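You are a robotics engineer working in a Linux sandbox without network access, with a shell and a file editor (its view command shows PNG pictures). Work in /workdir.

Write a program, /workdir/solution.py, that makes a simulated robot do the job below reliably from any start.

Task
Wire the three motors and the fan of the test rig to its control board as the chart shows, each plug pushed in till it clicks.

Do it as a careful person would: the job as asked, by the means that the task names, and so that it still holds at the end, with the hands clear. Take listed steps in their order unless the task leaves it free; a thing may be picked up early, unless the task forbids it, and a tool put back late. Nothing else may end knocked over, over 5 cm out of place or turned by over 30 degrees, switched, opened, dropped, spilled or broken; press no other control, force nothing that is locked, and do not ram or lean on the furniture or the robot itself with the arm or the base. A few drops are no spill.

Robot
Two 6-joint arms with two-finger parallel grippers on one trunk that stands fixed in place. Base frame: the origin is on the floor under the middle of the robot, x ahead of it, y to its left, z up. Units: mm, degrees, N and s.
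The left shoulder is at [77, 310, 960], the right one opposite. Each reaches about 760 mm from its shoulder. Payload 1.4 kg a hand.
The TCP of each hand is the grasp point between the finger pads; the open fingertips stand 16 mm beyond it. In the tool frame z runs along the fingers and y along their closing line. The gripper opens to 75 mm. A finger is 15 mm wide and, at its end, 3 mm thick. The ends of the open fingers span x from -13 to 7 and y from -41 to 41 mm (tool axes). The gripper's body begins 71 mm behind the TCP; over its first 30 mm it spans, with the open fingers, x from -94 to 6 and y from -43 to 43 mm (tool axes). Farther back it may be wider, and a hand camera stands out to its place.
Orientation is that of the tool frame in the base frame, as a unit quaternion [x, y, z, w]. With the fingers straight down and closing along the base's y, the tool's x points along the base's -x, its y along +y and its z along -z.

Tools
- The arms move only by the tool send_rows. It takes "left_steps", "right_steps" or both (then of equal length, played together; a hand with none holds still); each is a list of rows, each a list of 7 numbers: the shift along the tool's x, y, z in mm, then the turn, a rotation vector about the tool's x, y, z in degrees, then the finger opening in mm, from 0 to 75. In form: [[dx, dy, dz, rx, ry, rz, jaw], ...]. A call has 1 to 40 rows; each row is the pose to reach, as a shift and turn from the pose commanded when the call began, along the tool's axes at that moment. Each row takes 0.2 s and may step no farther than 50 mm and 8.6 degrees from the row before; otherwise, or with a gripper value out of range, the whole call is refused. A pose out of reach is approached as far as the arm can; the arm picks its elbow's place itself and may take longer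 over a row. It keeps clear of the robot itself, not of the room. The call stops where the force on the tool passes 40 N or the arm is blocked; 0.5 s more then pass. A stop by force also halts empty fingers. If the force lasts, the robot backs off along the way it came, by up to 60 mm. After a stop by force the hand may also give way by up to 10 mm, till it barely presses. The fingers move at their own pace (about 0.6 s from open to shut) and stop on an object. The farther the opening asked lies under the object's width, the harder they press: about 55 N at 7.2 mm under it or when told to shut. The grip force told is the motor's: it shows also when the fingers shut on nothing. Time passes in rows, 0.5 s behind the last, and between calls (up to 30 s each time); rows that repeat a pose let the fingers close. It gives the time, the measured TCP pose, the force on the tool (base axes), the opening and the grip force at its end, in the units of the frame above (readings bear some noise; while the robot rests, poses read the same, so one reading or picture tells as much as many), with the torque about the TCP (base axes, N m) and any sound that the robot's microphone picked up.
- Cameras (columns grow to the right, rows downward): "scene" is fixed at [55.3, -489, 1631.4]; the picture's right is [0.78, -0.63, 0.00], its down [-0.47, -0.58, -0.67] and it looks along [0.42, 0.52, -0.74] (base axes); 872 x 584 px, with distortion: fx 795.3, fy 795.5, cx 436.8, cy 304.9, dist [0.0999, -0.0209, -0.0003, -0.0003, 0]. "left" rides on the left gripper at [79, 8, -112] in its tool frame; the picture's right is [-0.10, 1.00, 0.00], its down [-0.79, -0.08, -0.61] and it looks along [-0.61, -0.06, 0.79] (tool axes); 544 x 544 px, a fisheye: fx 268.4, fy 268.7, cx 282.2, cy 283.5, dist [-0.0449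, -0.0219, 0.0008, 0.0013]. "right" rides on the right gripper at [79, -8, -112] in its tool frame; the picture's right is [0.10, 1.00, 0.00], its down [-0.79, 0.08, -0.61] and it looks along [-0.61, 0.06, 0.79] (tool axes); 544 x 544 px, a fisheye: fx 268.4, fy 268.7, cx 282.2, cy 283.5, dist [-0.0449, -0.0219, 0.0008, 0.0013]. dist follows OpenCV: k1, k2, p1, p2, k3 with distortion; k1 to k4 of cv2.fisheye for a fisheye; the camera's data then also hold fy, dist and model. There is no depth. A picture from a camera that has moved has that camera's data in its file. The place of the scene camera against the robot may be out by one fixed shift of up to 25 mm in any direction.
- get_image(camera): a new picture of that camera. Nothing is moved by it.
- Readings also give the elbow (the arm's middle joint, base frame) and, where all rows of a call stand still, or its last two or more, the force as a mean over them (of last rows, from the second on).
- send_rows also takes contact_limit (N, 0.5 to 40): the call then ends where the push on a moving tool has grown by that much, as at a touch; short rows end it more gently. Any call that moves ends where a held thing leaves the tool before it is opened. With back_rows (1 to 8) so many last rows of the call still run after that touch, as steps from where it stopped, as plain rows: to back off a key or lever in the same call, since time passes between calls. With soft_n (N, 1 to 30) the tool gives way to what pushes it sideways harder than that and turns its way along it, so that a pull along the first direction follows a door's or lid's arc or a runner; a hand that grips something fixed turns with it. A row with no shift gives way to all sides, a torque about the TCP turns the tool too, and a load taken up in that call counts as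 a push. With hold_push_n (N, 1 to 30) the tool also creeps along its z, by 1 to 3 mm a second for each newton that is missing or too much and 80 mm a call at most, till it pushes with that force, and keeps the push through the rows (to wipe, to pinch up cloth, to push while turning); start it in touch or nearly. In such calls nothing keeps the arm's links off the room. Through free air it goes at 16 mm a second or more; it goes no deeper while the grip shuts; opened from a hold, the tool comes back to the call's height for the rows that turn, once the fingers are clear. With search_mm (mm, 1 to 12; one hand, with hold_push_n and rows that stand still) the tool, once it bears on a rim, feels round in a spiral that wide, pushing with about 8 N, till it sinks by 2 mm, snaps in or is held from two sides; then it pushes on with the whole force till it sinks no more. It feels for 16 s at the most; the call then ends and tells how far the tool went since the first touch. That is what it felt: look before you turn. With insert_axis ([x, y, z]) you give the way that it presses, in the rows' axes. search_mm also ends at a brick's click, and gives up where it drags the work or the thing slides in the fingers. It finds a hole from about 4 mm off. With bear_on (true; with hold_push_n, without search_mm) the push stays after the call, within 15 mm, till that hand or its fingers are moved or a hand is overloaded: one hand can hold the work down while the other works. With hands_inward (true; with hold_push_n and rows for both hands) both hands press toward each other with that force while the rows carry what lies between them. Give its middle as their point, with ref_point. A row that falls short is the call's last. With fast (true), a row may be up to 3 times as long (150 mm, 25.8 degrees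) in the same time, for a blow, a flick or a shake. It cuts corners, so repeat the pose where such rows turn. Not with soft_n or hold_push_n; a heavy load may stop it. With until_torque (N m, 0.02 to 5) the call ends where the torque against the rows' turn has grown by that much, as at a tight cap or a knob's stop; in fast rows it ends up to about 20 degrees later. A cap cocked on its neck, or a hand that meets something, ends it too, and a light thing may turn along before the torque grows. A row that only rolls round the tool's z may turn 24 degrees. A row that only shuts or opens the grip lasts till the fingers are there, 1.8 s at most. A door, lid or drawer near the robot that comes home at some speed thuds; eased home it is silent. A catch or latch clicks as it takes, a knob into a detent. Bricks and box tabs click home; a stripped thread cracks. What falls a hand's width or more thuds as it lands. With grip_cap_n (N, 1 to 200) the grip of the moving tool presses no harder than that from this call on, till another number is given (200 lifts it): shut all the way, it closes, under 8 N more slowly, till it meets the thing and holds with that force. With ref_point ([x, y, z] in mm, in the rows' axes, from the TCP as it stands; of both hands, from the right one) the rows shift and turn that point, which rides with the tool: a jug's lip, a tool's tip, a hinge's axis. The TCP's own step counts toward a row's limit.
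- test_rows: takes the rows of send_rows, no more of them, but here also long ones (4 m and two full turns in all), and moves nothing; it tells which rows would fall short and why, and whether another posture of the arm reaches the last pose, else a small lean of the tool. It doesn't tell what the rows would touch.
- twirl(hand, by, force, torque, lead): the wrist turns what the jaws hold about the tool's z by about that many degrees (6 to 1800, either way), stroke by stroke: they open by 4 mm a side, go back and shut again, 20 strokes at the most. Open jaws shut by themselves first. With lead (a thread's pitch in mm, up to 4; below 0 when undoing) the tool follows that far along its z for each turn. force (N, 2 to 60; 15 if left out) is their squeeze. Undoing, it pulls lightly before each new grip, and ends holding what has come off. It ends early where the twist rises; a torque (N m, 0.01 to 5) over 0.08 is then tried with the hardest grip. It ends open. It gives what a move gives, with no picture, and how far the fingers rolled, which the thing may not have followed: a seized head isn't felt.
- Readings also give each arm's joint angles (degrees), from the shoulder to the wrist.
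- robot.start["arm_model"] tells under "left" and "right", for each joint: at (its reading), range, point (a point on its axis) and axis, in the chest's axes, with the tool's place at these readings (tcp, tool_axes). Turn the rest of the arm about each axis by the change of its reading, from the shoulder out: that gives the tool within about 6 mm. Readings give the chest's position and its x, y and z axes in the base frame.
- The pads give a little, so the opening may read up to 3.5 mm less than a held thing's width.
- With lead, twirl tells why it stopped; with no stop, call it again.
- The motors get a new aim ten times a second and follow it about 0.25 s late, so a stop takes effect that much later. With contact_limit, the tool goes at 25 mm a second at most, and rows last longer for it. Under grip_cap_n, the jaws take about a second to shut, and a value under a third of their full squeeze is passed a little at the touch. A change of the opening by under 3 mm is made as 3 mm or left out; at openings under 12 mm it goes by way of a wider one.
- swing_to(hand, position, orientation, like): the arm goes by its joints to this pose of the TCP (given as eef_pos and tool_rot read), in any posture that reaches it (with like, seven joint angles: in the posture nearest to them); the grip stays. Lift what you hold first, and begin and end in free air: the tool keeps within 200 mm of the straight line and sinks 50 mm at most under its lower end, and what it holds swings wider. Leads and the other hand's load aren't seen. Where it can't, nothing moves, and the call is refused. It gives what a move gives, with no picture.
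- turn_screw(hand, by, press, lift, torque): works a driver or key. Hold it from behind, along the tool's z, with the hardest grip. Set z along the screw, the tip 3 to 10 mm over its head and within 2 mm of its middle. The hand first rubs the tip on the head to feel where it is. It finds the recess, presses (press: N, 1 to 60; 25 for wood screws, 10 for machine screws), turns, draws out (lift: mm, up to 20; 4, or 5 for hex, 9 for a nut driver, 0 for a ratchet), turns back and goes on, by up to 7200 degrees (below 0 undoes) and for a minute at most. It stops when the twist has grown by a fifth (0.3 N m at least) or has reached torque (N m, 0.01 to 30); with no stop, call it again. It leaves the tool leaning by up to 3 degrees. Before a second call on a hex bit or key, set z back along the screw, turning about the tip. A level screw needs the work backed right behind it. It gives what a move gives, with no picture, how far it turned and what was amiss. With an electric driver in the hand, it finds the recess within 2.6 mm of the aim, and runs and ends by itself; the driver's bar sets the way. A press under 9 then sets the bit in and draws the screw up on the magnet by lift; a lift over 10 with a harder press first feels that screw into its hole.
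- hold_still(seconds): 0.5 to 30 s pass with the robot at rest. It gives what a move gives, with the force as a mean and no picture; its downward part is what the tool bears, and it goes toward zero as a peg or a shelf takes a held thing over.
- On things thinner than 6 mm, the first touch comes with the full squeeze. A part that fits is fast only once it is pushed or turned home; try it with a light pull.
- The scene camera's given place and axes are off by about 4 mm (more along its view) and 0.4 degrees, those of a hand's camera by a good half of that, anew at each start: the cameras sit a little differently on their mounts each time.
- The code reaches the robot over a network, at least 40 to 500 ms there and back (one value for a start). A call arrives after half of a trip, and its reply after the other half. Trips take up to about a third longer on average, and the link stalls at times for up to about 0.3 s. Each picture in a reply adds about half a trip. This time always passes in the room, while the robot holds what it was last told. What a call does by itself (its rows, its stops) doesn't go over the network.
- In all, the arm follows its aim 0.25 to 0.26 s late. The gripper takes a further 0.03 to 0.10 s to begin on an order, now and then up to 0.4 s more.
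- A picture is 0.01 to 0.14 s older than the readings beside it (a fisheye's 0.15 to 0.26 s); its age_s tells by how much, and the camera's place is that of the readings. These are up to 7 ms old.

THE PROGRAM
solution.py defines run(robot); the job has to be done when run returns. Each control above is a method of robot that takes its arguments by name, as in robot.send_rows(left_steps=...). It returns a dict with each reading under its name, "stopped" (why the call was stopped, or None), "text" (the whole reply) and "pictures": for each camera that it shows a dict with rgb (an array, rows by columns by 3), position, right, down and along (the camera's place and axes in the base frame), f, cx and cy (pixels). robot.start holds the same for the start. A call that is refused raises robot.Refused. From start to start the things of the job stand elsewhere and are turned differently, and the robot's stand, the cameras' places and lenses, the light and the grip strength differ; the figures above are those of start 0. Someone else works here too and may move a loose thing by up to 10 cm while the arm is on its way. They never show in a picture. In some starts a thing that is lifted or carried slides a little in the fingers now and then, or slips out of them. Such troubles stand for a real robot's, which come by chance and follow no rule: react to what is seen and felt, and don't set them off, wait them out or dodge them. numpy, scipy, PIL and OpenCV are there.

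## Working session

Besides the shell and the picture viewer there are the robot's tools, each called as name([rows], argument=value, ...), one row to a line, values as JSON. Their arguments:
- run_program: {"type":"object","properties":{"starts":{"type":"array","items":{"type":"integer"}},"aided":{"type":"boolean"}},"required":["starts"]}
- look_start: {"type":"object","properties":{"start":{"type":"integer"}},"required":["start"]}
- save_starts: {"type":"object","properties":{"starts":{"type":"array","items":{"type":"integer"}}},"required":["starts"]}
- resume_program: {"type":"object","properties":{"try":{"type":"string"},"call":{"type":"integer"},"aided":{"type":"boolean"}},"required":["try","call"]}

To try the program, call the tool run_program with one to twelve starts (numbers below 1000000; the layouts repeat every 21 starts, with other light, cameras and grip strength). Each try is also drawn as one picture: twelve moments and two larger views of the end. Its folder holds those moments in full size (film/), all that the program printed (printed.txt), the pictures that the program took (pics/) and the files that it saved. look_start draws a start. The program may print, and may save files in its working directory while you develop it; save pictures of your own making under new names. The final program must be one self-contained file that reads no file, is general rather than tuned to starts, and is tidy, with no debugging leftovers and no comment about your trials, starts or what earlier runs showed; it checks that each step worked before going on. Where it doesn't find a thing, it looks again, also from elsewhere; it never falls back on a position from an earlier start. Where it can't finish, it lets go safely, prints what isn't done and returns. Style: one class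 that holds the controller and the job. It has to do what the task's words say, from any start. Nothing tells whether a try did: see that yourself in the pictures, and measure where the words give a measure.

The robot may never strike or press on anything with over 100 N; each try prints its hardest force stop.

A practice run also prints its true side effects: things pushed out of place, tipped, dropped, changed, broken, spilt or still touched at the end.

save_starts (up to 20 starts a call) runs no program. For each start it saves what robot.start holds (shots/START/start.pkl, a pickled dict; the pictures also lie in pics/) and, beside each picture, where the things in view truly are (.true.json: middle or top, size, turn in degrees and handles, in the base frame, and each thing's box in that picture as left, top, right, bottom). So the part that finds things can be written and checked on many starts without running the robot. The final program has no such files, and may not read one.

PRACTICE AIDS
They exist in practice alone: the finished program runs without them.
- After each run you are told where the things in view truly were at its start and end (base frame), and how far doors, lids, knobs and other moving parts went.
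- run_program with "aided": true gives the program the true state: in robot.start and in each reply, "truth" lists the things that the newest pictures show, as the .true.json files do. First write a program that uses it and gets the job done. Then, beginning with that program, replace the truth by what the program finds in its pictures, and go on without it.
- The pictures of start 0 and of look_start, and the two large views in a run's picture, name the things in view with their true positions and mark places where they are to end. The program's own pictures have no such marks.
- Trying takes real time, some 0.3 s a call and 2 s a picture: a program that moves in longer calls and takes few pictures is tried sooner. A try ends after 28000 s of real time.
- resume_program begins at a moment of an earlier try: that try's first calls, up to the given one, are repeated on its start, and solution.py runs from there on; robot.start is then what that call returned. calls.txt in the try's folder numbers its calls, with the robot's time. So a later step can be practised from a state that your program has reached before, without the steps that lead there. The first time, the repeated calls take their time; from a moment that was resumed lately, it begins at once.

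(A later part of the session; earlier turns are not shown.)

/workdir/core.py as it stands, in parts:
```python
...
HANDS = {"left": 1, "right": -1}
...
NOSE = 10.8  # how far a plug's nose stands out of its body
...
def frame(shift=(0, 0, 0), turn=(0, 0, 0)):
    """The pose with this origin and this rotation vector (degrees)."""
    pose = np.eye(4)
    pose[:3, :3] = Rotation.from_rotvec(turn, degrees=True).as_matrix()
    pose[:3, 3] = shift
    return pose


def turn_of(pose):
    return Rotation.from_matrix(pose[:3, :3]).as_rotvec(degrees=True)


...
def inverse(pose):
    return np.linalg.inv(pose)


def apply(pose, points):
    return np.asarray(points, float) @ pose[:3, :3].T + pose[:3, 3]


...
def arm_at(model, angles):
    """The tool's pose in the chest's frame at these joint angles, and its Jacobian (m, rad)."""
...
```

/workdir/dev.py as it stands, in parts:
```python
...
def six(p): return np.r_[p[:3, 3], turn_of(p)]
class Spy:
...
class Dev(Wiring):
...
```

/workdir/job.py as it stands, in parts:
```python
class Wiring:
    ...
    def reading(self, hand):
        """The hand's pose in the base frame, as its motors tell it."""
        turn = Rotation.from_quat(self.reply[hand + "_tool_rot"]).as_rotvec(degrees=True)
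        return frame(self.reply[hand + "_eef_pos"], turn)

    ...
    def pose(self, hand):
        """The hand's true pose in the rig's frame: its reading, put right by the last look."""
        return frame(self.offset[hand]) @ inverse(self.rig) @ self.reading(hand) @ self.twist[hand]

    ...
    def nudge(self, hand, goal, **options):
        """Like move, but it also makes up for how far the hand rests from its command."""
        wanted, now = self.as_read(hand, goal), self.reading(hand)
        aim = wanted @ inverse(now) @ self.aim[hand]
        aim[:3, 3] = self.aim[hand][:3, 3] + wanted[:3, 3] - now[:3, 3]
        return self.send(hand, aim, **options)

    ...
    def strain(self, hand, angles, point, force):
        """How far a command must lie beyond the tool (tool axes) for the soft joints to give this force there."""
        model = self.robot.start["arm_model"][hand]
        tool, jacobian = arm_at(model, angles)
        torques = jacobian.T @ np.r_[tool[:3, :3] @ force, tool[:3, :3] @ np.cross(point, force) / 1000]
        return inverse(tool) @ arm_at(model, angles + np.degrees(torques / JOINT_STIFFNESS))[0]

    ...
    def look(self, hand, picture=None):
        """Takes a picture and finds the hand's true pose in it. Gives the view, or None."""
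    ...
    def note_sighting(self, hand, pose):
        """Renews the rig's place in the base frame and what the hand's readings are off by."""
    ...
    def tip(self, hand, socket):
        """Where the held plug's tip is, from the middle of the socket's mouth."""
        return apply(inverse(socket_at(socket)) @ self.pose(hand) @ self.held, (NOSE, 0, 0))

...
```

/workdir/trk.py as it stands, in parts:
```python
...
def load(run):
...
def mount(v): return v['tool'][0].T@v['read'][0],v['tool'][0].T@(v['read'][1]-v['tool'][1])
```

```bash
cd /workdir && python -c "
import pickle
L=pickle.load(open('runs/011_start2/log.pkl','rb'))
for n,k,kw,r in L['replies']:
    if n in (185,187,189,190): print(n,k,{a:(len(b) if isinstance(b,list) else b) for a,b in kw.items()}); print(r['text'][:1300]); print()
print(L['replies'][186][3].keys())
"

```

```text
185 send_rows {'left_steps': 7}
time_s: 190.1
left_eef_pos: [485.1, 344.3, 787.5]
left_tool_rot: [0.059, 0.949, 0.01, 0.31]
left_contact_force: [-16.8, 3.1, -4.6]
left_ft_torque: [0.04, 0.41, 0.05]
left_finger_gap: 15.9
left_grip_force: 54.0
left_joint angles: [-6.7, 29.0, 0.0, 121.4, -6.3, 85.0, -12.2]
left_elbow: [207.2, 317.0, 1191.0]
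right_eef_pos: [276.5, 175.1, 768.3]
right_tool_rot: [-0.488, 0.844, 0.135, 0.176]
right_contact_force: [4.2, 0.0, 21.0]
right_ft_torque: [-0.01, -0.09, -0.03]
right_finger_gap: 0.0
right_grip_force: 41.7
right_joint angles: [64.7, 53.6, 0.0, 76.8, 24.0, 88.8, 4.8]
right_elbow: [159.0, -90.0, 1116.9]
left joints allow a turn about the tool's z of: [100.0, -130.0]
chest position: [-0.3, 0.1, 960.0]
chest axes: [[1.0, 0.0, 0.0005], [0.0, 1.0, 0.0], [-0.0005, 0.0, 1.0]]

187 send_rows {'left_steps': 7}
time_s: 190.9
left_eef_pos: [477.3, 345.2, 784.6]
left_tool_rot: [0.055, 0.955, 0.009, 0.292]
left_contact_force: [0.8, -0.2, -1.9]
left_ft_torque: [0.03, 0.12, 0.01]
left_finger_gap: 15.9
left_grip_force: 53.9
left_joint angles: [-6.8, 29.0, 0.0, 121.1, -3.8, 85.4, -12.0]
left_elbow: [207.2, 317.0, 1191.0]
right_eef_pos: [286.0, 181.2, 777.3]
right_tool_rot: [-0.485, 0.841, 0.137, 0.198]
right_contact_force: [-0.5, -0.2, 0.3]
right_ft_torque: [-0.04, -0.04, 0.03]
right_finger_gap: 0.0
right_grip_force: 41.5
right_joint angles: [64.5, 52.9, 0.0, 76.5, 22.7, 89.9, 4.5]
right_elbow: [159.0, -91.9, 1119.0]
left joints allow a turn about the tool's z of: [110.0, -130.0]
chest position: [0.2, 0.1, 960.0]
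chest axes: [[1.0, -0.0001, -0.0001], [0.0001, 1.0, 0.0], [0.0001, 0.0, 1.0]]
stops so far: 1
stopped in row 1 (left hand): the arm was blocked; the commanded pose is now the measured one

189 send_rows {'left_steps': 2}
time_s: 192.1
left_eef_pos: [477.4, 345.0, 784.6]
left_tool_rot: [0.055, 0.955, 0.008, 0.292]
left_contact_force: [0.6, 0.4, -1.5]
left_mean force: [0.59, 0.45, -1.74]
left_ft_torque: [0.01, 0.09, 0.04]
left_finger_gap: 15.9
left_grip_force: 54.0
left_joint angles: [-6.8, 29.0, 0.0, 121.1, -3.9, 85.3, -12.0]
left_elbow: [207.2, 317.0, 1191.0]
right_eef_pos: [283.6, 179.8, 776.4]
right_tool_rot: [-0.486, 0.841, 0.138, 0.192]
right_contact_force: [0.0, -0.7, 1.2]
right_mean force: [0.17, -0.13, 0.5]
right_ft_torque: [0.0, -0.02, -0.01]
right_finger_gap: 0.0
right_grip_force: 41.7
right_joint angles: [64.4, 52.9, 0.0, 76.5, 23.3, 89.4, 4.6]
right_elbow: [159.0, -91.9, 1119.0]
left joints allow a turn about the tool's z of: [110.0, -130.0]
chest position: [0.1, 0.1, 960.0]
chest axes: [[1.0, 0.0, 0.0], [0.0, 1.0, 0.0], [0.0, 0.0, 1.0]]
stops so far: 1

190 send_rows {'right_steps': 8}
time_s: 194.3
left_eef_pos: [477.4, 345.0, 784.6]
left_tool_rot: [0.055, 0.955, 0.008, 0.292]
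left_contact_force: [-0.3, -0.2, -1.3]
left_ft_torque: [0.0, 0.05, -0.03]
left_finger_gap: 15.9
left_grip_force: 54.2
left_joint angles: [-6.8, 29.0, 0.0, 121.2, -3.9, 85.3, -12.0]
left_elbow: [207.2, 317.0, 1191.0]
right_eef_pos: [334.9, 227.1, 909.3]
right_tool_rot: [-0.444, 0.78, 0.214, 0.385]
right_contact_force: [1.1, 1.9, 0.0]
right_ft_torque: [-0.01, -0.03, -0.02]
right_finger_gap: 0.0
right_grip_force: 41.6
right_joint angles: [63.3, 39.9, 0.0, 80.3, 7.5, 93.6, 2.2]
right_elbow: [144.9, -131.0, 1162.2]
right joints allow a turn about the tool's z of: [110.0, -120.0]
chest position: [0.1, 0.1, 960.0]
chest axes: [[1.0, 0.0, 0.0], [0.0, 1.0, 0.0], [0.0, 0.0, 1.0]]
stops so far: 1

dict_keys(['stopped', 'text', 'time_s', 'left_eef_pos', 'left_tool_rot', 'left_contact_force', 'left_ft_torque', 'left_finger_gap', 'left_grip_force', 'left_joint angles', 'left_elbow', 'right_eef_pos', 'right_tool_rot', 'right_contact_force', 'right_ft_torque', 'right_finger_gap', 'right_grip_force', 'right_joint angles', 'right_elbow', "left joints allow a turn about the tool's z of", 'chest position', 'chest axes', 'stops so far', 'stopped in row 1 (left hand)'])
```

```bash
cd /workdir && cat kin.py | head -60; grep -l blocked runs/*/printed.txt runs/*/trace.txt 2>/dev/null; grep -h -B3 -A1 blocked runs/00[5-9]*/printed.txt runs/010*/trace.txt | cut -c1-200 | head -60
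```

```text
import pickle,numpy as np
exec(open('core.py').read())
np.set_printoptions(suppress=True,linewidth=200,precision=2)
IDX=[0,1,3,4,5,6]
def fk(m,q):
    T=np.eye(4); cols=[]
    for i in IDX:
        a=np.array(m['axis'][i]); p=np.array(m['point'][i])
        cols.append((apply(T,p),T[:3,:3]@a))
        T=T@frame(p)@frame(turn=a*(q[i]-m['at'][i]))@frame(-p)
    tool=np.eye(4); tool[:3,:3]=np.array(m['tool_axes']).T; tool[:3,3]=m['tcp']
    tool=T@tool
    J=np.array([np.r_[np.cross(a,tool[:3,3]-p)/1000,a] for p,a in cols]).T
    return frame((0,0,960))@tool,J
def reading(r,h): return frame(r[h+'_eef_pos'],Rotation.from_quat(r[h+'_tool_rot']).as_rotvec(degrees=True))
if __name__=='__main__':
    s=pickle.load(open('shots/1/start.pkl','rb')); m=s['arm_model']['left']
    L=pickle.load(open('runs/006_start1/log.pkl','rb'))
    D=[]
    for e in L:
        r=e['reply']; T,J=fk(m,r['left_joint angles']); R=reading(r,'left'); A=e['aim']
        d=np.r_[(A-R)[:3,3]/1000,np.radians(turn_of(A@inverse(R)))]
        dq=np.linalg.solve(J,d); tau=-J.T@np.r_[r['left_contact_force'],r['left_ft_torque']]
        print(e['n'],e['tag'],(T-R)[:3,3],'dq',np.degrees(dq),'tau',tau)
        if 'push' in e['tag']: D.append((dq,tau))
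    D=np.array(D); print((D[:,0]*D[:,1]).sum(0)/(D[:,0]**2).sum(0))
    for K in ([80,80,80,10,10,10],):
        C=J@np.diag(1/np.array(K))@J.T; print(C[:3,:3]*1000); print(np.degrees(C[3:,:3]))
runs/005_start9/printed.txt
runs/007_start1/printed.txt
runs/009_start9/printed.txt
runs/011_start2/printed.txt
runs/009_start9/trace.txt
runs/011_start2/trace.txt
left t 91.2 cmd [451.6   2.6 795.7] err [63.7 39.4 18.2] rot [ -5.85 -15.18  -4.68] F [-1.7, -0.2, -0.5] gap 75.0 None []
left t 92.4 cmd [451.6   2.6 795. ] err [63.7 39.4 18.9] rot [ -5.85 -15.18  -4.68] F [-0.1, -0.2, 0.1] gap 75.0 None []
left t 93.9 cmd [431.7   2.1 900. ] err [37.  53.9  4.2] rot [ -5.33 -15.99  -3.89] F [1.6, -0.6, -0.1] gap 75.0 None []
left t 97.3 cmd [280. 450. 980.] err [ 86.5 -31.7 -74.7] rot [ -5.65 -20.05  -3.69] F [0.0, 0.1, -0.3] gap 75.0 stopped in row 15 (left hand): the arm was blocked; the commanded pose is now the measur
right t 99.3 cmd [ 443.3 -437.7  900. ] err [-4.  -2.1 -0.2] rot [-0.24  0.41 -0.16] F [0.9, 0.2, -0.7] gap 75.0 None []
--
47 push 16 0.90 front [-5.9  1.1  0.4  0.3 -0.2  0.6] held [-0.9 -0.1  0.6  0.8 -2.  -0.6] 0.87 [-14.9, 0.1, -0.9] lag [91.5 -1.4 97.2] None
49 push 18 0.89 front [-5.3  1.   0.4  0.2 -0.3  0.6] held [-1.1 -0.1  0.7  1.  -2.9 -0.6] 0.89 [-16.4, -1.2, -2.6] lag [ 99.6  -0.3 111.5] None
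51 push 20 0.90 front [-5.1  1.   0.3  0.2 -0.3  0.7] held [-0.9 -0.2  0.7  0.8 -2.3 -0.7] 0.78 [-16.3, -1.1, -1.8] lag [106.7   1.4 126.9] None
53 push 22 0.89 front [-3.   1.1  0.3  0.  -1.3  1.2] held [-0.8 -0.1  0.7  1.6 -2.  -0.7] 0.85 [3.5, -0.3, -4.8] lag [0. 0. 0.] stopped in row 4 (left hand): the arm was blocked; the commanded pose i
53.0, -301.0, 1223.1]
--
chest position: [0.2, 0.1, 960.0]
chest axes: [[1.0, 0.0, -0.0002], [0.0, 1.0, 0.0], [0.0002, 0.0, 1.0]]
stops so far: 1
stopped in row 4 (left hand): the arm was blocked; the commanded pose is now the measured one ['stopped', 'text', 'time_s', 'left_eef_pos', 'left_tool_rot', 'left_contact_force', 'left_ft_torque', 'le
54 slack [-3.   1.   0.2 -0.  -1.3  1.2] [3.5, -0.3, -4.8]
--
56 RESULT motor X right 20 False [-10.9   1.5  -4.8  -0.5   1.1   0.7] [0.6, 0.7, 0.2]
111 RESULT board X right 20 False [-13.4  -2.3  -5.6  -0.6   1.4   0.2] [-0.8, 0.1, -0.3]
161 !! stopped in row 3 (left hand): the arm was blocked; the commanded pose is now the measured 
163 RESULT motor Y left 16 False [ 10.9   4.6  34.6  -1.8 -10.8   6.3] [-0.1, 0.2, 1.0]
```

View /workdir/runs/011_start2/film.png

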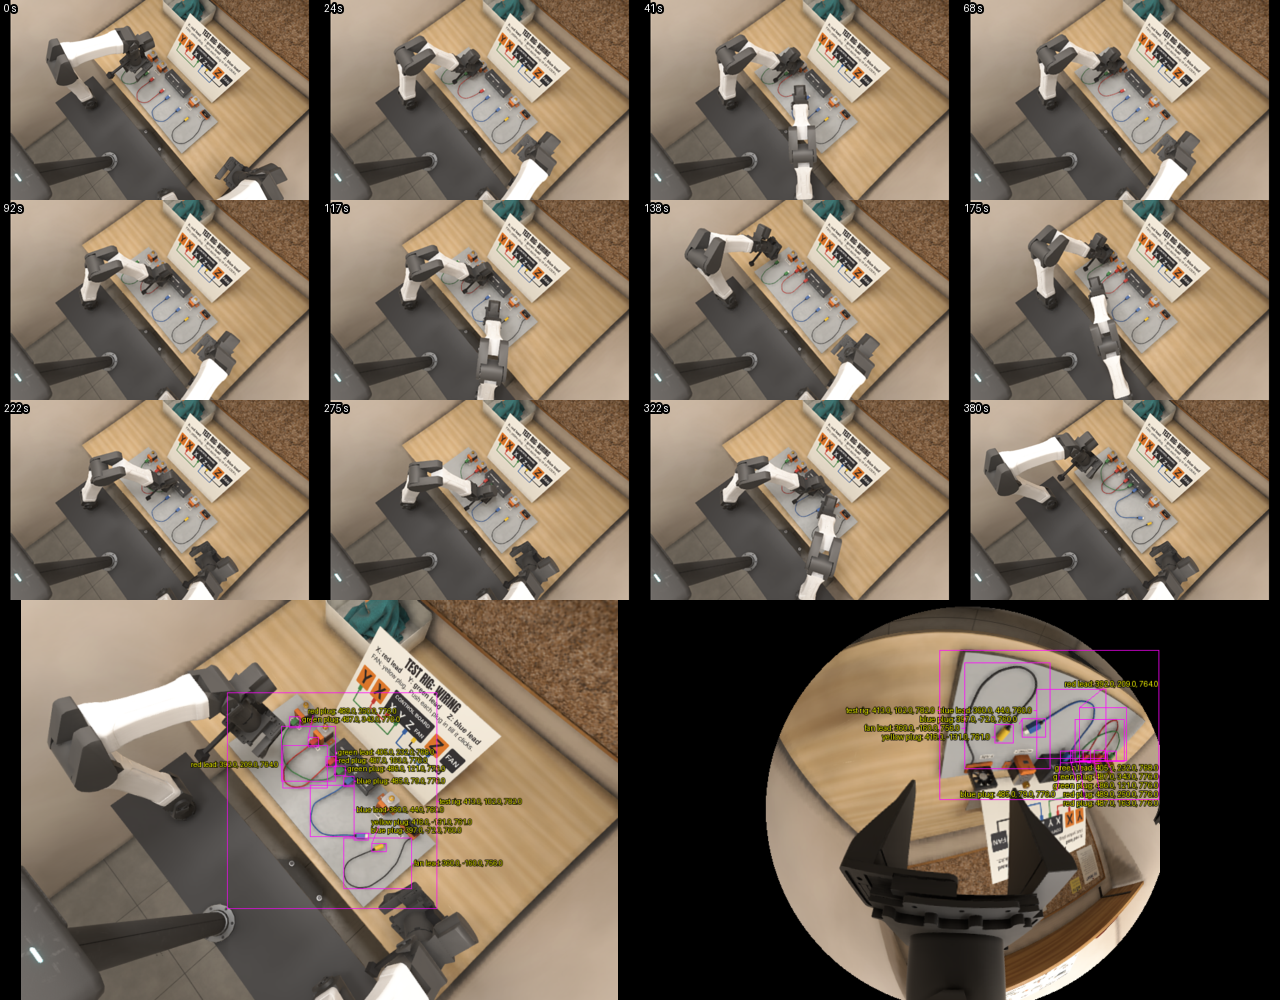

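```bash
cd /workdir && cat > exp.py <<'EOF'


# ---- experiment ----
def restore(robot, folder, n, start):
    L = _pk.load(open('/workdir/runs/%s/log.pkl' % folder, 'rb'))
    s0 = _pk.load(open('/workdir/shots/%d/start.pkl' % start, 'rb'))
    rep = [r for k, _, _, r in L['replies'] if k <= n and 'left_eef_pos' in r][-1]
    robot.start = dict(s0); robot.start.update(rep)
    w = Dev(robot)
    for e in L['log']:
        if e['n'] <= n and e['seen'] is not None:
            w.reply = [r for k, _, _, r in L['replies'] if k <= e['n'] and 'left_eef_pos' in r][-1]
            w.mount[e['hand']] = e['mount']; w.aim[e['hand']] = e['aim']
            w.note_sighting(e['hand'], inverse(e['mount'] @ e['seen']))
            if e['held'] is not None: w.held = e['held']; w.working = e['hand']
            w.plugged = e['plugged']; w.colour = e['colour']
    w.reply = rep
    return w, L
def ik(model, pose, q):
    q = np.array(q, float)
    for _ in range(30):
        tool, J = arm_at(model, q); tool = frame((0, 0, 960)) @ tool
        d = np.r_[(pose - tool)[:3, 3] / 1000, np.radians(turn_of(pose @ inverse(tool)))]
        q += np.degrees(np.clip(np.linalg.pinv(J) @ d, -.2, .2))
    return q
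def run(robot):
    robot = Spy(robot)
    w, L = restore(robot, '011_start2', 166, 2)
    w.jaw = {'left': 0, 'right': 0}
    H, O, S = 'left', 'right', 'motor Y'
    models = robot.start['arm_model']
    def both(paths, **o):
        kw = {}
        for h, path in paths.items():
            ways = [inverse(w.aim[h]) @ p for p in path]
            kw[h + '_steps'] = [[*map(float, a[:3, 3]), *map(float, turn_of(a)), 0.0] for a in ways]
        w.reply = robot.send_rows(**kw, **o)
        for h, path in paths.items(): w.aim[h] = path[-1]
        if w.reply['stopped']:
            for h in HANDS: w.aim[h] = w.reading(h)
        return not w.reply['stopped']
    def tell(tag, look=True):
        r = w.reply
        if look: w.look(H)
        q = np.array(r[H + '_joint angles']); dq = ik(models[H], w.aim[H], q) - ik(models[H], w.reading(H), q)
        lag = inverse(w.reading(H)) @ w.aim[H]
        print(tag, 'tip', w.tip(H, S), six(w.pose(H) @ w.held)[3:], 'F', r.get(H + '_mean force', r[H + '_contact_force']), 'O', r.get(O + '_mean force'), 'lag %.0f %.1f' % (np.linalg.norm(lag[:3, 3]), np.linalg.norm(turn_of(lag))), dq[[0, 1, 3, 4, 5, 6]], r[H + '_eef_pos'], (r['stopped'] or '')[:50], r.get('heard'))
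    # touch down with the holder
    w.nudge(O, frame((0, 0, -22)) @ w.pose(O), pace=5)
    e0 = [e for e in L['log'] if e['n'] == 158][0]; r0 = [r for k, _, _, r in L['replies'] if k == 157][0]
    base = {H: e0['aim'], O: w.aim[O]}; ang = {H: np.array(r0[H + '_joint angles']), O: np.array(w.reply[O + '_joint angles'])}
    Ro = inverse(w.pose(O))[:3, :3]
    def push(F): return base[H] @ w.strain(H, ang[H], apply(w.held, (NOSE, 0, 0)), w.held[:3, :3] @ F)
    def hold(F): return base[O] @ w.strain(O, ang[O], (5, 0, 16), Ro @ F)
    cur = [np.array([6., 0, 0]), np.zeros(3)]
    def to(F, G, rest=3):
        F, G = np.array(F, float), np.array(G, float)
        n = int(max(abs(F - cur[0]).max(), abs(G - cur[1]).max() / 2) / 2) + 1
        ks = list(np.linspace(0, 1, n + 1)[1:]) + [1] * rest
        ok = both({H: [push(cur[0] + k * (F - cur[0])) for k in ks], O: [hold(cur[1] + k * (G - cur[1])) for k in ks]})
        cur[:] = [F, G] if ok else [np.zeros(3), np.zeros(3)]
        return ok
    EXPERIMENT(locals())
EOF
cat > e1.py <<'EOF'
def EXPERIMENT(v):
    to, tell, w = v['to'], v['tell'], v['w']
    G = (-6, 0, -25)
    to((6, 0, 0), G); tell('6')
    for fz in (0, -4, -8):
        for f in (14, 18, 20, 22, 24, 26, 28, 30, 32):
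            ok = to((f, 0, fz * min(1, f / 20)), G); tell('%d %d' % (f, fz), look=f % 4 == 0 or not ok)
            if not ok: break
        if ok: to((0, 0, 0), G)
        else: to((0, 0, 0), (0, 0, -3)); to((0, 0, 0), G)
    to((0, 0, 0), (0, 0, 0))
EOF
cat core.py job.py dev.py exp.py e1.py > solution.py
```

```text
(no output)
```

resume_program(try="011_start2", call=166)

```text
start 2: the program ran to its end; ended at 217 s after 38 calls; force stops 0; side effects: green motor lead a is still touched; picture: runs/012_start2/film.png
truly, at the start (base frame, mm): green lead middle [336.0, 339.0, 757.0]; green plug middle [434.0, 386.0, 760.0], turned -92.0 degrees; green plug middle [431.0, 287.0, 760.0], turned -92.0 degrees; red lead middle [332.0, 184.0, 757.0]; red plug middle [430.0, 232.0, 760.0], turned -92.0 degrees; red plug middle [427.0, 132.0, 760.0], turned -92.0 degrees; blue lead middle [328.0, 30.0, 757.0]; blue plug middle [426.0, 77.0, 760.0], turned -92.0 degrees; blue plug middle [423.0, -23.0, 760.0], turned -92.0 degrees; fan lead middle [361.0, -156.0, 756.0]; yellow plug middle [421.0, -98.0, 761.0], turned -92.0 degrees; test rig middle [413.0, 102.0, 782.0], turned -92.0 degrees; wiring chart middle [705.0, 83.0, 873.0], turned -90.0 degrees
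truly, at the end (base frame, mm): green lead middle [373.0, 322.0, 760.0]; green plug middle [489.0, 345.0, 776.0], turned -92.0 degrees; green plug middle [446.0, 272.0, 760.0], turned -89.0 degrees; red lead middle [390.0, 209.0, 764.0]; red plug middle [487.0, 250.0, 776.0], turned -92.0 degrees; red plug middle [485.0, 163.0, 776.0], turned -90.0 degrees; blue lead middle [327.0, 29.0, 757.0]; blue plug middle [424.0, 77.0, 760.0], turned -92.0 degrees; blue plug middle [422.0, -23.0, 760.0], turned -91.0 degrees; fan lead middle [361.0, -157.0, 756.0]; yellow plug middle [420.0, -98.0, 761.0], turned -91.0 degrees; test rig middle [411.0, 102.0, 782.0], turned -91.0 degrees; wiring chart middle [705.0, 83.0, 873.0], turned -90.0 degrees
3, 345.2, 784.4] stopped in row 4 (left hand): the arm was blocked; None
14 -4 tip [12.2 -0.6  3.7] [-0.  -4.3 -0.3] F [-11.52, 0.73, -1.79] O [5.54, 1.39, 17.74] lag 98 18.1 [  0.9  -1.1  -4.3 -12.6  -1.9   0.1] [484.0, 344.9, 784.9]  None
18 -4 tip [13.2 -0.6  4.6] [-0.2 -4.7 -0.2] F [-15.48, 1.53, -0.16] O [5.74, 1.4, 17.21] lag 127 23.8 [  1.1  -1.3  -5.4 -16.9  -2.5   0. ] [484.9, 344.8, 785.6]  None
20 -4 tip [ 8.1 -0.1  1.9] [-0.4 -2.8  0.2] F [-18.11, 1.55, 2.34] O [5.81, 1.17, 17.37] lag 142 26.7 [  1.2  -1.4  -5.8 -19.1  -2.9   0. ] [485.4, 344.8, 785.7]  None
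22 -4 tip [ 8.6 -0.1  2.2] [-0.3 -2.8  0.2] F [-19.18, 1.66, 1.5] O [5.69, 1.17, 17.79] lag 159 30.1 [  1.3  -1.7  -6.3 -21.8  -3.4   0. ] [485.9, 344.8, 785.9]  None
24 -4 tip [ 8.1 -0.2  2. ] [-0.4 -2.8  0.4] F [-21.47, 1.58, 1.32] O [5.46, 1.1, 17.31] lag 177 33.5 [  1.4  -2.   -6.9 -24.3  -3.8  -0.1] [486.4, 344.8, 786.1]  None
22 !! stopped in row 5 (left hand): the arm was blocked; the commanded pose is now the measured 
26 -4 tip [ 8.1 -0.2  1.9] [-0.2 -2.   0.3] F [-24.09, 2.27, 1.8] O [6.62, 0.99, 17.57] lag 0 0.0 [0. 0. 0. 0. 0. 0.] [479.0, 345.3, 784.0] stopped in row 5 (left hand): the arm was blocked; None
14 -8 tip [11.6 -0.7  3.1] [ 0.  -2.7 -0.7] F [-13.15, 0.97, 3.98] O [5.16, 0.38, 16.08] lag 80 15.3 [  0.8  -0.2  -3.3 -11.7  -1.7   0.4] [482.4, 345.1, 784.8]  None
18 -8 tip [12.5 -0.9  3.4] [-0.  -3.1 -0.5] F [-18.65, 1.21, 7.89] O [5.3, 0.76, 15.66] lag 104 20.0 [  1.   -0.2  -4.3 -15.2  -2.4   0.1] [483.2, 344.8, 784.9]  None
20 -8 tip [ 8.3 -0.2  1.8] [-0.2 -2.3 -0.1] F [-17.9, 1.32, 5.98] O [5.62, 0.1, 17.53] lag 116 22.5 [  1.1  -0.2  -4.6 -17.4  -2.7   0.2] [483.6, 344.8, 785.1]  None
22 -8 tip [ 8.8 -0.4  2.3] [-0.2 -2.5  0. ] F [-19.59, 1.83, 5.23] O [5.46, 0.34, 16.91] lag 133 25.7 [  1.2  -0.4  -5.3 -19.6  -3.1   0. ] [484.1, 344.5, 785.4]  None
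24 -8 tip [ 8.2 -0.1  1.9] [-0.3 -2.4  0.3] F [-23.56, 2.1, 9.3] O [5.12, 1.13, 15.53] lag 150 29.1 [  1.3  -0.8  -5.9 -22.1  -3.6  -0.2] [484.7, 344.6, 785.4]  None
26 -8 tip [ 8.7 -0.   2.3] [-0.2 -2.5  0.2] F [-24.7, 1.91, 7.04] O [5.37, 0.35, 17.18] lag 167 32.5 [  1.4  -1.   -6.5 -24.6  -4.   -0.1] [485.2, 344.7, 785.7]  None
34 !! stopped in row 4 (left hand): the arm was blocked; the commanded pose is now the measured 
28 -8 tip [ 8.2 -0.1  1.9] [-0.3 -1.7  0.3] F [-26.05, 2.32, 3.81] O [4.89, -0.32, 18.17] lag 0 0.0 [0. 0. 0. 0. 0. 0.] [478.5, 345.4, 783.9] stopped in row 4 (left hand): the arm was blocked; None
```

```bash
cd /workdir && cat runs/012_start2/printed.txt | cut -c1-260 | head -14
```

```text
6 tip [1.4 0.2 1.8] [-0.1 -0.9  0.1] F [-4.6, 0.2, -2.1] O None lag 51 9.8 [ 0.4 -0.4 -2.  -7.3 -0.9  0.3] [477.0, 345.3, 785.0]  None
14 0 tip [ 5.8 -0.1  3.2] [-0.  -1.2  0. ] F [-12.13, 1.17, -3.53] O [4.68, 0.24, 19.39] lag 119 23.4 [  0.8  -1.8  -3.6 -17.9  -2.5   0.3] [481.3, 344.9, 786.2]  None
18 0 tip [ 7.6 -0.1  3.9] [ 0.  -1.8  0.1] F [-13.98, 1.24, -4.44] O [5.52, -0.12, 18.82] lag 153 29.8 [  1.   -2.3  -4.9 -22.3  -3.4   0.2] [483.0, 344.8, 786.6]  None
20 0 tip [ 4.6 -0.   1.8] [-0.1 -1.4  0.2] F [-15.96, 1.93, -3.77] O [5.23, 0.7, 17.42] lag 170 33.0 [  1.1  -2.7  -5.4 -24.6  -3.7   0.4] [484.2, 345.0, 786.5]  None
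22 0 tip [ 6.1 -0.6  2.6] [ 0.2 -1.8  0. ] F [-14.11, 1.86, -9.46] O [5.13, 0.53, 18.16] lag 187 36.0 [  1.1  -2.9  -6.2 -26.6  -4.3   0.6] [485.6, 344.4, 787.1]  None
24 0 tip [ 7.7 -0.2  2. ] [ 0.1 -2.   0.2] F [-14.71, 1.4, -10.46] O [5.33, 0.14, 18.09] lag 203 38.8 [  1.2  -3.5  -6.8 -28.2  -4.7   0.4] [488.7, 344.5, 787.0]  snap
11 !! stopped in row 4 (left hand): the arm was blocked; the commanded pose is now the measured 
26 0 tip [ 8.1 -0.2  1.9] [ 0.1 -2.   0.2] F [-21.13, 2.71, -5.32] O [6.61, -0.54, 18.18] lag 0 0.0 [0. 0. 0. 0. 0. 0.] [480.3, 345.2, 784.4] stopped in row 4 (left hand): the arm was blocked; None
14 -4 tip [12.2 -0.6  3.7] [-0.  -4.3 -0.3] F [-11.52, 0.73, -1.79] O [5.54, 1.39, 17.74] lag 98 18.1 [  0.9  -1.1  -4.3 -12.6  -1.9   0.1] [484.0, 344.9, 784.9]  None
18 -4 tip [13.2 -0.6  4.6] [-0.2 -4.7 -0.2] F [-15.48, 1.53, -0.16] O [5.74, 1.4, 17.21] lag 127 23.8 [  1.1  -1.3  -5.4 -16.9  -2.5   0. ] [484.9, 344.8, 785.6]  None
20 -4 tip [ 8.1 -0.1  1.9] [-0.4 -2.8  0.2] F [-18.11, 1.55, 2.34] O [5.81, 1.17, 17.37] lag 142 26.7 [  1.2  -1.4  -5.8 -19.1  -2.9   0. ] [485.4, 344.8, 785.7]  None
22 -4 tip [ 8.6 -0.1  2.2] [-0.3 -2.8  0.2] F [-19.18, 1.66, 1.5] O [5.69, 1.17, 17.79] lag 159 30.1 [  1.3  -1.7  -6.3 -21.8  -3.4   0. ] [485.9, 344.8, 785.9]  None
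24 -4 tip [ 8.1 -0.2  2. ] [-0.4 -2.8  0.4] F [-21.47, 1.58, 1.32] O [5.46, 1.1, 17.31] lag 177 33.5 [  1.4  -2.   -6.9 -24.3  -3.8  -0.1] [486.4, 344.8, 786.1]  None
22 !! stopped in row 5 (left hand): the arm was blocked; the commanded pose is now the measured 
```

```bash
cd /workdir && cat > e1.py <<'EOF'
def EXPERIMENT(v):
    to, tell, w = v['to'], v['tell'], v['w']
    G = (-6, 0, -25)
    to((6, 0, 0), G); tell('6')
    for f in (12, 14, 15, 16, 17, 18, 19, 20, 21, 22, 23, 24, 25, 26):
        ok = to((f, 0, -BIAS * f), G); tell('%d' % f, look=f % 4 == 0 or not ok or bool(w.reply.get('heard')))
        if not ok or w.reply.get('heard'): break
    to((0, 0, 0), (0, 0, 0))
BIAS = .2
EOF
cat core.py job.py dev.py exp.py e1.py > solution.py
```

```text
(no output)
```

resume_program(try="011_start2", call=166)

```text
start 2: the program ran to its end; ended at 191 s after 19 calls; force stops 0; side effects: green motor lead a is still touched; picture: runs/013_start2/film.png
truly, at the start (base frame, mm): green lead middle [336.0, 339.0, 757.0]; green plug middle [434.0, 386.0, 760.0], turned -92.0 degrees; green plug middle [431.0, 287.0, 760.0], turned -92.0 degrees; red lead middle [332.0, 184.0, 757.0]; red plug middle [430.0, 232.0, 760.0], turned -92.0 degrees; red plug middle [427.0, 132.0, 760.0], turned -92.0 degrees; blue lead middle [328.0, 30.0, 757.0]; blue plug middle [426.0, 77.0, 760.0], turned -92.0 degrees; blue plug middle [423.0, -23.0, 760.0], turned -92.0 degrees; fan lead middle [361.0, -156.0, 756.0]; yellow plug middle [421.0, -98.0, 761.0], turned -92.0 degrees; test rig middle [413.0, 102.0, 782.0], turned -92.0 degrees; wiring chart middle [705.0, 83.0, 873.0], turned -90.0 degrees
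truly, at the end (base frame, mm): green lead middle [375.0, 322.0, 760.0]; green plug middle [493.0, 345.0, 776.0], turned -92.0 degrees; green plug middle [444.0, 274.0, 760.0], turned -86.0 degrees; red lead middle [393.0, 209.0, 764.0]; red plug middle [490.0, 250.0, 776.0], turned -92.0 degrees; red plug middle [488.0, 163.0, 776.0], turned -91.0 degrees; blue lead middle [328.0, 30.0, 757.0]; blue plug middle [426.0, 77.0, 760.0], turned -92.0 degrees; blue plug middle [423.0, -23.0, 760.0], turned -91.0 degrees; fan lead middle [361.0, -156.0, 756.0]; yellow plug middle [421.0, -98.0, 761.0], turned -92.0 degrees; test rig middle [414.0, 102.0, 782.0], turned -92.0 degrees; wiring chart middle [705.0, 83.0, 873.0], turned -90.0 degrees
6 tip [1.4 0.2 1.8] [-0.1 -0.9  0.1] F [-4.1, 0.5, -1.8] O None lag 51 9.8 [ 0.4 -0.4 -2.  -7.3 -0.9  0.2] [477.1, 345.1, 785.1]  None
12 tip [2.5 0.1 1.7] [-0.1 -1.1 -0. ] F [-10.54, 1.03, -0.58] O [4.77, 0.49, 18.14] lag 86 16.9 [  0.7  -0.7  -2.9 -13.1  -1.8   0.4] [479.8, 345.0, 785.2]  None
14 tip [3.4 0.4 2. ] [-0.3 -1.1  0.2] F [-12.27, 0.72, 0.87] O [4.74, 0.79, 17.45] lag 100 19.9 [  0.9  -1.   -3.1 -15.6  -2.1   0.1] [480.7, 345.1, 785.5]  None
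15 tip [3.7 0.3 2.2] [-0.2 -1.2  0.1] F [-13.28, 0.92, 1.76] O [5.44, 0.86, 17.14] lag 107 21.3 [  0.9  -1.   -3.4 -16.7  -2.3   0.2] [481.0, 345.1, 785.6]  None
16 tip [3.6 0.1 1.7] [-0.  -1.3  0.1] F [-13.09, 1.07, 0.62] O [4.86, 0.41, 18.42] lag 115 22.5 [  0.8  -1.1  -3.9 -17.4  -2.7   0.3] [481.5, 344.9, 785.6]  None
17 tip [3.9 0.1 1.9] [-0.1 -1.5  0.4] F [-15.85, 1.46, 2.59] O [5.08, 1.42, 16.94] lag 122 23.8 [  0.9  -1.1  -4.3 -18.2  -2.9   0.1] [481.8, 344.8, 785.7]  None
18 tip [4.2 0.2 1.9] [ 0.1 -1.5  0.2] F [-14.81, 1.12, 0.22] O [4.47, 0.54, 18.84] lag 129 25.3 [  0.9  -1.2  -4.4 -19.4  -3.1   0.3] [482.1, 344.9, 785.7]  None
19 tip [4.5 0.3 2. ] [ 0.1 -1.5  0.2] F [-16.37, 0.77, 1.64] O [5.19, 0.89, 17.42] lag 137 26.8 [  1.   -1.3  -4.6 -20.6  -3.3   0.3] [482.4, 345.0, 785.8]  None
20 tip [3.7 0.1 1.7] [ 0.  -1.3  0.1] F [-16.91, 1.27, 1.6] O [5.52, 0.75, 17.96] lag 144 28.3 [  1.   -1.4  -4.8 -21.8  -3.4   0.4] [482.6, 345.0, 785.9]  None
21 tip [4.8 0.  2.1] [ 0.  -1.6  0.1] F [-15.2, 1.18, -2.1] O [4.82, 0.22, 19.46] lag 150 29.5 [  1.1  -1.5  -5.  -22.7  -3.6   0.4] [483.6, 344.9, 786.2]  None
22 tip [5.  0.1 2.4] [-0.1 -1.7  0.1] F [-16.1, 1.71, -3.2] O [4.98, 0.37, 18.64] lag 158 30.9 [  1.2  -1.5  -5.3 -23.7  -3.7   0.3] [483.8, 344.9, 786.4]  None
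23 tip [ 8.2 -0.2  1.8] [-0.2 -2.2  0. ] F [-18.52, 1.41, 0.45] O [5.01, 1.02, 17.07] lag 163 31.6 [  1.2  -2.1  -5.4 -23.8  -3.6   0.3] [487.8, 344.5, 785.9]  snap
```

```bash
cd /workdir && cat > e1.py <<'EOF'
def EXPERIMENT(v):
    to, tell, w = v['to'], v['tell'], v['w']
    G = (0, 0, 0)
    v['base']['right'] = frame((0, 0, 30)) @ v['base']['right']
    to((6, 0, 0), G); tell('6')
    for f in (12, 14, 16, 18, 19, 20, 21, 22, 23, 24, 25, 26, 28):
        ok = to((f, 0, -BIAS * f), G); tell('%d' % f, look=f % 4 == 0 or not ok or bool(w.reply.get('heard')))
        if not ok or w.reply.get('heard') or w.reply['left_eef_pos'][0] > 500: break
    to((0, 0, 0), (0, 0, 0))
BIAS = .8
EOF
cat core.py job.py dev.py exp.py e1.py > solution.py
```

```text
(no output)
```

resume_program(try="011_start2", call=166)

```text
start 2: the program ran to its end; ended at 185 s after 15 calls; force stops 0; side effects: green motor lead a is still touched; picture: runs/014_start2/film.png
truly, at the start (base frame, mm): green lead middle [336.0, 339.0, 757.0]; green plug middle [434.0, 386.0, 760.0], turned -92.0 degrees; green plug middle [431.0, 287.0, 760.0], turned -92.0 degrees; red lead middle [332.0, 184.0, 757.0]; red plug middle [430.0, 232.0, 760.0], turned -92.0 degrees; red plug middle [427.0, 132.0, 760.0], turned -92.0 degrees; blue lead middle [328.0, 30.0, 757.0]; blue plug middle [426.0, 77.0, 760.0], turned -92.0 degrees; blue plug middle [423.0, -23.0, 760.0], turned -92.0 degrees; fan lead middle [361.0, -156.0, 756.0]; yellow plug middle [421.0, -98.0, 761.0], turned -92.0 degrees; test rig middle [413.0, 102.0, 782.0], turned -92.0 degrees; wiring chart middle [705.0, 83.0, 873.0], turned -90.0 degrees
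truly, at the end (base frame, mm): green lead middle [375.0, 322.0, 760.0]; green plug middle [493.0, 345.0, 776.0], turned -92.0 degrees; green plug middle [444.0, 274.0, 760.0], turned -85.0 degrees; red lead middle [393.0, 209.0, 764.0]; red plug middle [490.0, 250.0, 776.0], turned -92.0 degrees; red plug middle [488.0, 163.0, 776.0], turned -91.0 degrees; blue lead middle [328.0, 30.0, 757.0]; blue plug middle [426.0, 77.0, 760.0], turned -92.0 degrees; blue plug middle [423.0, -23.0, 760.0], turned -91.0 degrees; fan lead middle [361.0, -156.0, 756.0]; yellow plug middle [421.0, -98.0, 761.0], turned -92.0 degrees; test rig middle [414.0, 102.0, 782.0], turned -92.0 degrees; wiring chart middle [705.0, 83.0, 873.0], turned -90.0 degrees
6 tip [1.4 0.2 1.7] [-0.1 -0.9  0.1] F [-4.81, 0.19, -0.6] O [-0.2, 0.0, -0.33] lag 51 9.8 [ 0.4 -0.4 -2.  -7.3 -0.9  0.2] [477.1, 345.0, 785.1]  None
12 tip [2.6 0.1 1.6] [-0.1 -1.1  0. ] F [-10.5, 0.6, 7.72] O [-0.02, 0.02, -0.47] lag 39 8.1 [ 0.6  1.4 -1.5 -7.9 -1.   0.2] [478.3, 344.7, 784.1]  None
14 tip [3.7 0.1 1.6] [-0.1 -1.1 -0.1] F [-12.34, 0.9, 8.77] O [0.03, 0.1, -0.34] lag 45 9.6 [ 0.7  1.5 -1.5 -9.5 -1.2  0.3] [479.4, 344.7, 784.1]  None
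16 tip [3.9 0.2 1.6] [-0.1 -1.4 -0. ] F [-14.18, 0.86, 10.36] O [-0.18, -0.01, -0.39] lag 52 10.8 [  0.7   1.7  -2.  -10.3  -1.6   0.3] [480.0, 344.7, 783.8]  None
18 tip [4.2 0.1 1.5] [-0.1 -1.3  0.1] F [-16.45, 0.9, 12.78] O [0.09, -0.05, -0.17] lag 58 12.4 [  0.8   1.9  -2.  -12.   -1.9   0.1] [480.3, 344.5, 783.8]  None
19 tip [4.3 0.2 1.6] [-0.1 -1.4  0.1] F [-16.16, 0.67, 12.48] O [0.05, -0.03, -0.3] lag 61 13.0 [  0.8   2.   -2.3 -12.5  -2.    0.1] [480.4, 344.6, 783.8]  None
20 tip [4.  0.2 1.5] [ 0.1 -1.3  0.1] F [-17.43, 1.19, 13.26] O [0.1, 0.04, -0.51] lag 64 13.9 [  0.8   2.1  -2.2 -13.5  -2.2   0.3] [480.8, 344.7, 784.1]  None
21 tip [6.7 0.2 1.7] [ 0.1 -2.2  0. ] F [-14.7, 0.6, 10.32] O [0.05, 0.27, -0.25] lag 65 13.6 [  0.9   2.   -2.7 -12.6  -2.1   0.2] [483.7, 344.7, 783.6]  snap
```

```bash
cd /workdir && cat > e1.py <<'EOF'
def EXPERIMENT(v):
    to, tell, w = v['to'], v['tell'], v['w']
    G = (0, 0, 0)
    v['base']['right'] = frame((0, 0, 30)) @ v['base']['right']
    to((6, 0, 0), G); tell('6')
    for BIAS in (1.0, .8, .6):
        x0 = None
        for f in (16, 22, 24, 26, 28, 30, 32, 34):
            ok = to((f, 0, -BIAS * f), G); tell('%.1f %d' % (BIAS, f), look=f in (22, 28) or not ok or bool(w.reply.get('heard')))
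            if f == 22: x0 = w.reply['left_eef_pos'][0]
            if not ok or (x0 and w.reply['left_eef_pos'][0] > x0 + 6) or np.linalg.norm(w.reply['left_contact_force']) > 36: break
        to((0, 0, 0), (0, 0, 0)); tell('rest')
EOF
cat core.py job.py dev.py exp.py e1.py > solution.py
```

```text
(no output)
```

resume_program(try="011_start2", call=166)

```text
start 2: the program ran to its end; ended at 221 s after 35 calls; force stops 0; side effects: green motor lead a is still touched; picture: runs/015_start2/film.png
truly, at the start (base frame, mm): green lead middle [336.0, 339.0, 757.0]; green plug middle [434.0, 386.0, 760.0], turned -92.0 degrees; green plug middle [431.0, 287.0, 760.0], turned -92.0 degrees; red lead middle [332.0, 184.0, 757.0]; red plug middle [430.0, 232.0, 760.0], turned -92.0 degrees; red plug middle [427.0, 132.0, 760.0], turned -92.0 degrees; blue lead middle [328.0, 30.0, 757.0]; blue plug middle [426.0, 77.0, 760.0], turned -92.0 degrees; blue plug middle [423.0, -23.0, 760.0], turned -92.0 degrees; fan lead middle [361.0, -156.0, 756.0]; yellow plug middle [421.0, -98.0, 761.0], turned -92.0 degrees; test rig middle [413.0, 102.0, 782.0], turned -92.0 degrees; wiring chart middle [705.0, 83.0, 873.0], turned -90.0 degrees
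truly, at the end (base frame, mm): green lead middle [390.0, 322.0, 760.0]; green plug middle [504.0, 344.0, 776.0], turned -92.0 degrees; green plug middle [465.0, 264.0, 760.0], turned -95.0 degrees; red lead middle [401.0, 210.0, 764.0]; red plug middle [500.0, 249.0, 776.0], turned -93.0 degrees; red plug middle [496.0, 162.0, 776.0], turned -92.0 degrees; blue lead middle [332.0, 31.0, 757.0]; blue plug middle [431.0, 77.0, 760.0], turned -93.0 degrees; blue plug middle [427.0, -23.0, 760.0], turned -92.0 degrees; fan lead middle [363.0, -155.0, 756.0]; yellow plug middle [424.0, -98.0, 761.0], turned -93.0 degrees; test rig middle [420.0, 102.0, 782.0], turned -93.0 degrees; wiring chart middle [705.0, 83.0, 873.0], turned -90.0 degrees
-2.3 -15.9  -2.4   0.2] [485.0, 344.3, 782.4]  None
rest tip [8.1 0.2 1.5] [-0.1 -2.1  0.1] F [2.55, -0.07, -1.41] O [-0.02, 0.1, -0.46] lag 6 1.5 [ 0.1 -0.4  0.1  1.8  0.3  0. ] [482.0, 346.2, 783.5]  None
0.8 16 tip [10.3 -1.6  1.7] [-0.2 -2.5 -0.3] F [-12.38, 0.36, 8.73] O [0.16, -0.17, -0.48] lag 48 10.0 [ 0.7  1.2 -1.7 -9.4 -1.3  0.2] [484.1, 344.6, 783.5]  None
0.8 22 tip [8.1 0.2 1.5] [-0.  -2.2  0.1] F [-17.24, 0.92, 12.54] O [0.27, 0.31, -0.27] lag 67 14.4 [  0.9   1.8  -2.3 -13.7  -2.3   0.2] [485.2, 344.5, 783.5]  None
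0.8 24 tip [8.4 0.2 1.4] [-0.2 -2.3  0.2] F [-20.01, 0.66, 14.99] O [-0.05, 0.0, -0.19] lag 74 15.8 [  1.    2.   -2.6 -14.9  -2.4   0.1] [485.4, 344.5, 783.4]  None
0.8 26 tip [8.7 0.2 1.6] [-0.2 -2.4  0.3] F [-21.29, 0.68, 15.84] O [0.05, 0.07, -0.39] lag 81 17.2 [  1.1   2.3  -2.9 -16.2  -2.7  -0. ] [485.7, 344.5, 783.5]  None
0.8 28 tip [8.2 0.2 1.5] [-0.3 -2.3  0.3] F [-21.99, 0.32, 16.05] O [0.28, 0.08, -0.15] lag 87 18.7 [  1.3   2.5  -3.  -17.7  -2.8  -0. ] [485.9, 344.5, 783.6]  None
0.8 30 tip [8.6 0.1 1.5] [-0.3 -2.5  0.4] F [-25.26, 1.22, 20.18] O [0.11, 0.0, 0.17] lag 93 20.0 [  1.4   2.7  -3.4 -18.8  -3.   -0.2] [486.3, 344.4, 783.5]  None
0.8 32 tip [27.2 -1.9  3.1] [ 0.1 -6.7 -1. ] F [-19.43, 1.2, 13.4] O [-0.14, 0.09, -0.23] lag 85 17.2 [  1.2   1.1  -3.4 -14.6  -2.4   0.6] [504.2, 342.3, 782.8]  None
rest tip [7.8 0.2 2.5] [ 0.5 -4.   0.7] F [7.74, 0.26, -6.82] O [-0.04, -0.13, -0.19] lag 16 3.4 [-0.1 -1.4  0.6  4.2  0.2  0. ] [491.6, 345.9, 783.4]  None
0.6 16 tip [10.9 -2.   3.6] [ 0.5 -4.9  0.1] F [-7.29, 0.94, 0.49] O [-0.1, -0.15, 0.22] lag 61 11.6 [ 0.5 -0.6 -2.3 -8.5 -1.8  0.4] [494.5, 343.9, 784.0]  None
0.6 22 tip [7.8 0.2 2.5] [ 0.2 -4.5  0.5] F [-13.3, 1.69, 4.89] O [0.15, 0.14, -0.21] lag 88 17.2 [  0.9  -0.3  -3.3 -13.4  -2.2   0.5] [495.6, 343.8, 784.2]  None
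0.6 24 tip [8.2 0.1 2.6] [ 0.1 -4.5  0.6] F [-14.4, 1.39, 4.58] O [0.12, 0.08, -0.19] lag 97 19.2 [  1.   -0.2  -3.5 -15.2  -2.4   0.4] [496.0, 343.7, 784.3]  None
0.6 26 tip [8.5 0.1 2.6] [ 0.2 -4.7  0.6] F [-15.43, 2.03, 5.35] O [0.47, 0.14, -0.35] lag 107 21.1 [  1.1  -0.2  -3.9 -16.7  -2.8   0.3] [496.3, 343.6, 784.3]  None
0.6 28 tip [8.  0.2 2.6] [ 0.4 -5.7  0.9] F [-9.68, 2.92, -1.92] O [-0.17, 0.12, -0.42] lag 112 21.8 [  0.9  -0.7  -3.9 -16.9  -3.1   0.4] [502.5, 342.4, 784.2]  None
rest tip [8.  0.2 2.5] [ 0.4 -3.9  0.6] F [7.25, -0.3, -6.53] O [0.01, -0.2, -0.35] lag 16 3.3 [-0.2 -1.4  0.8  3.9  0.1 -0. ] [492.0, 345.7, 783.5]  None
```

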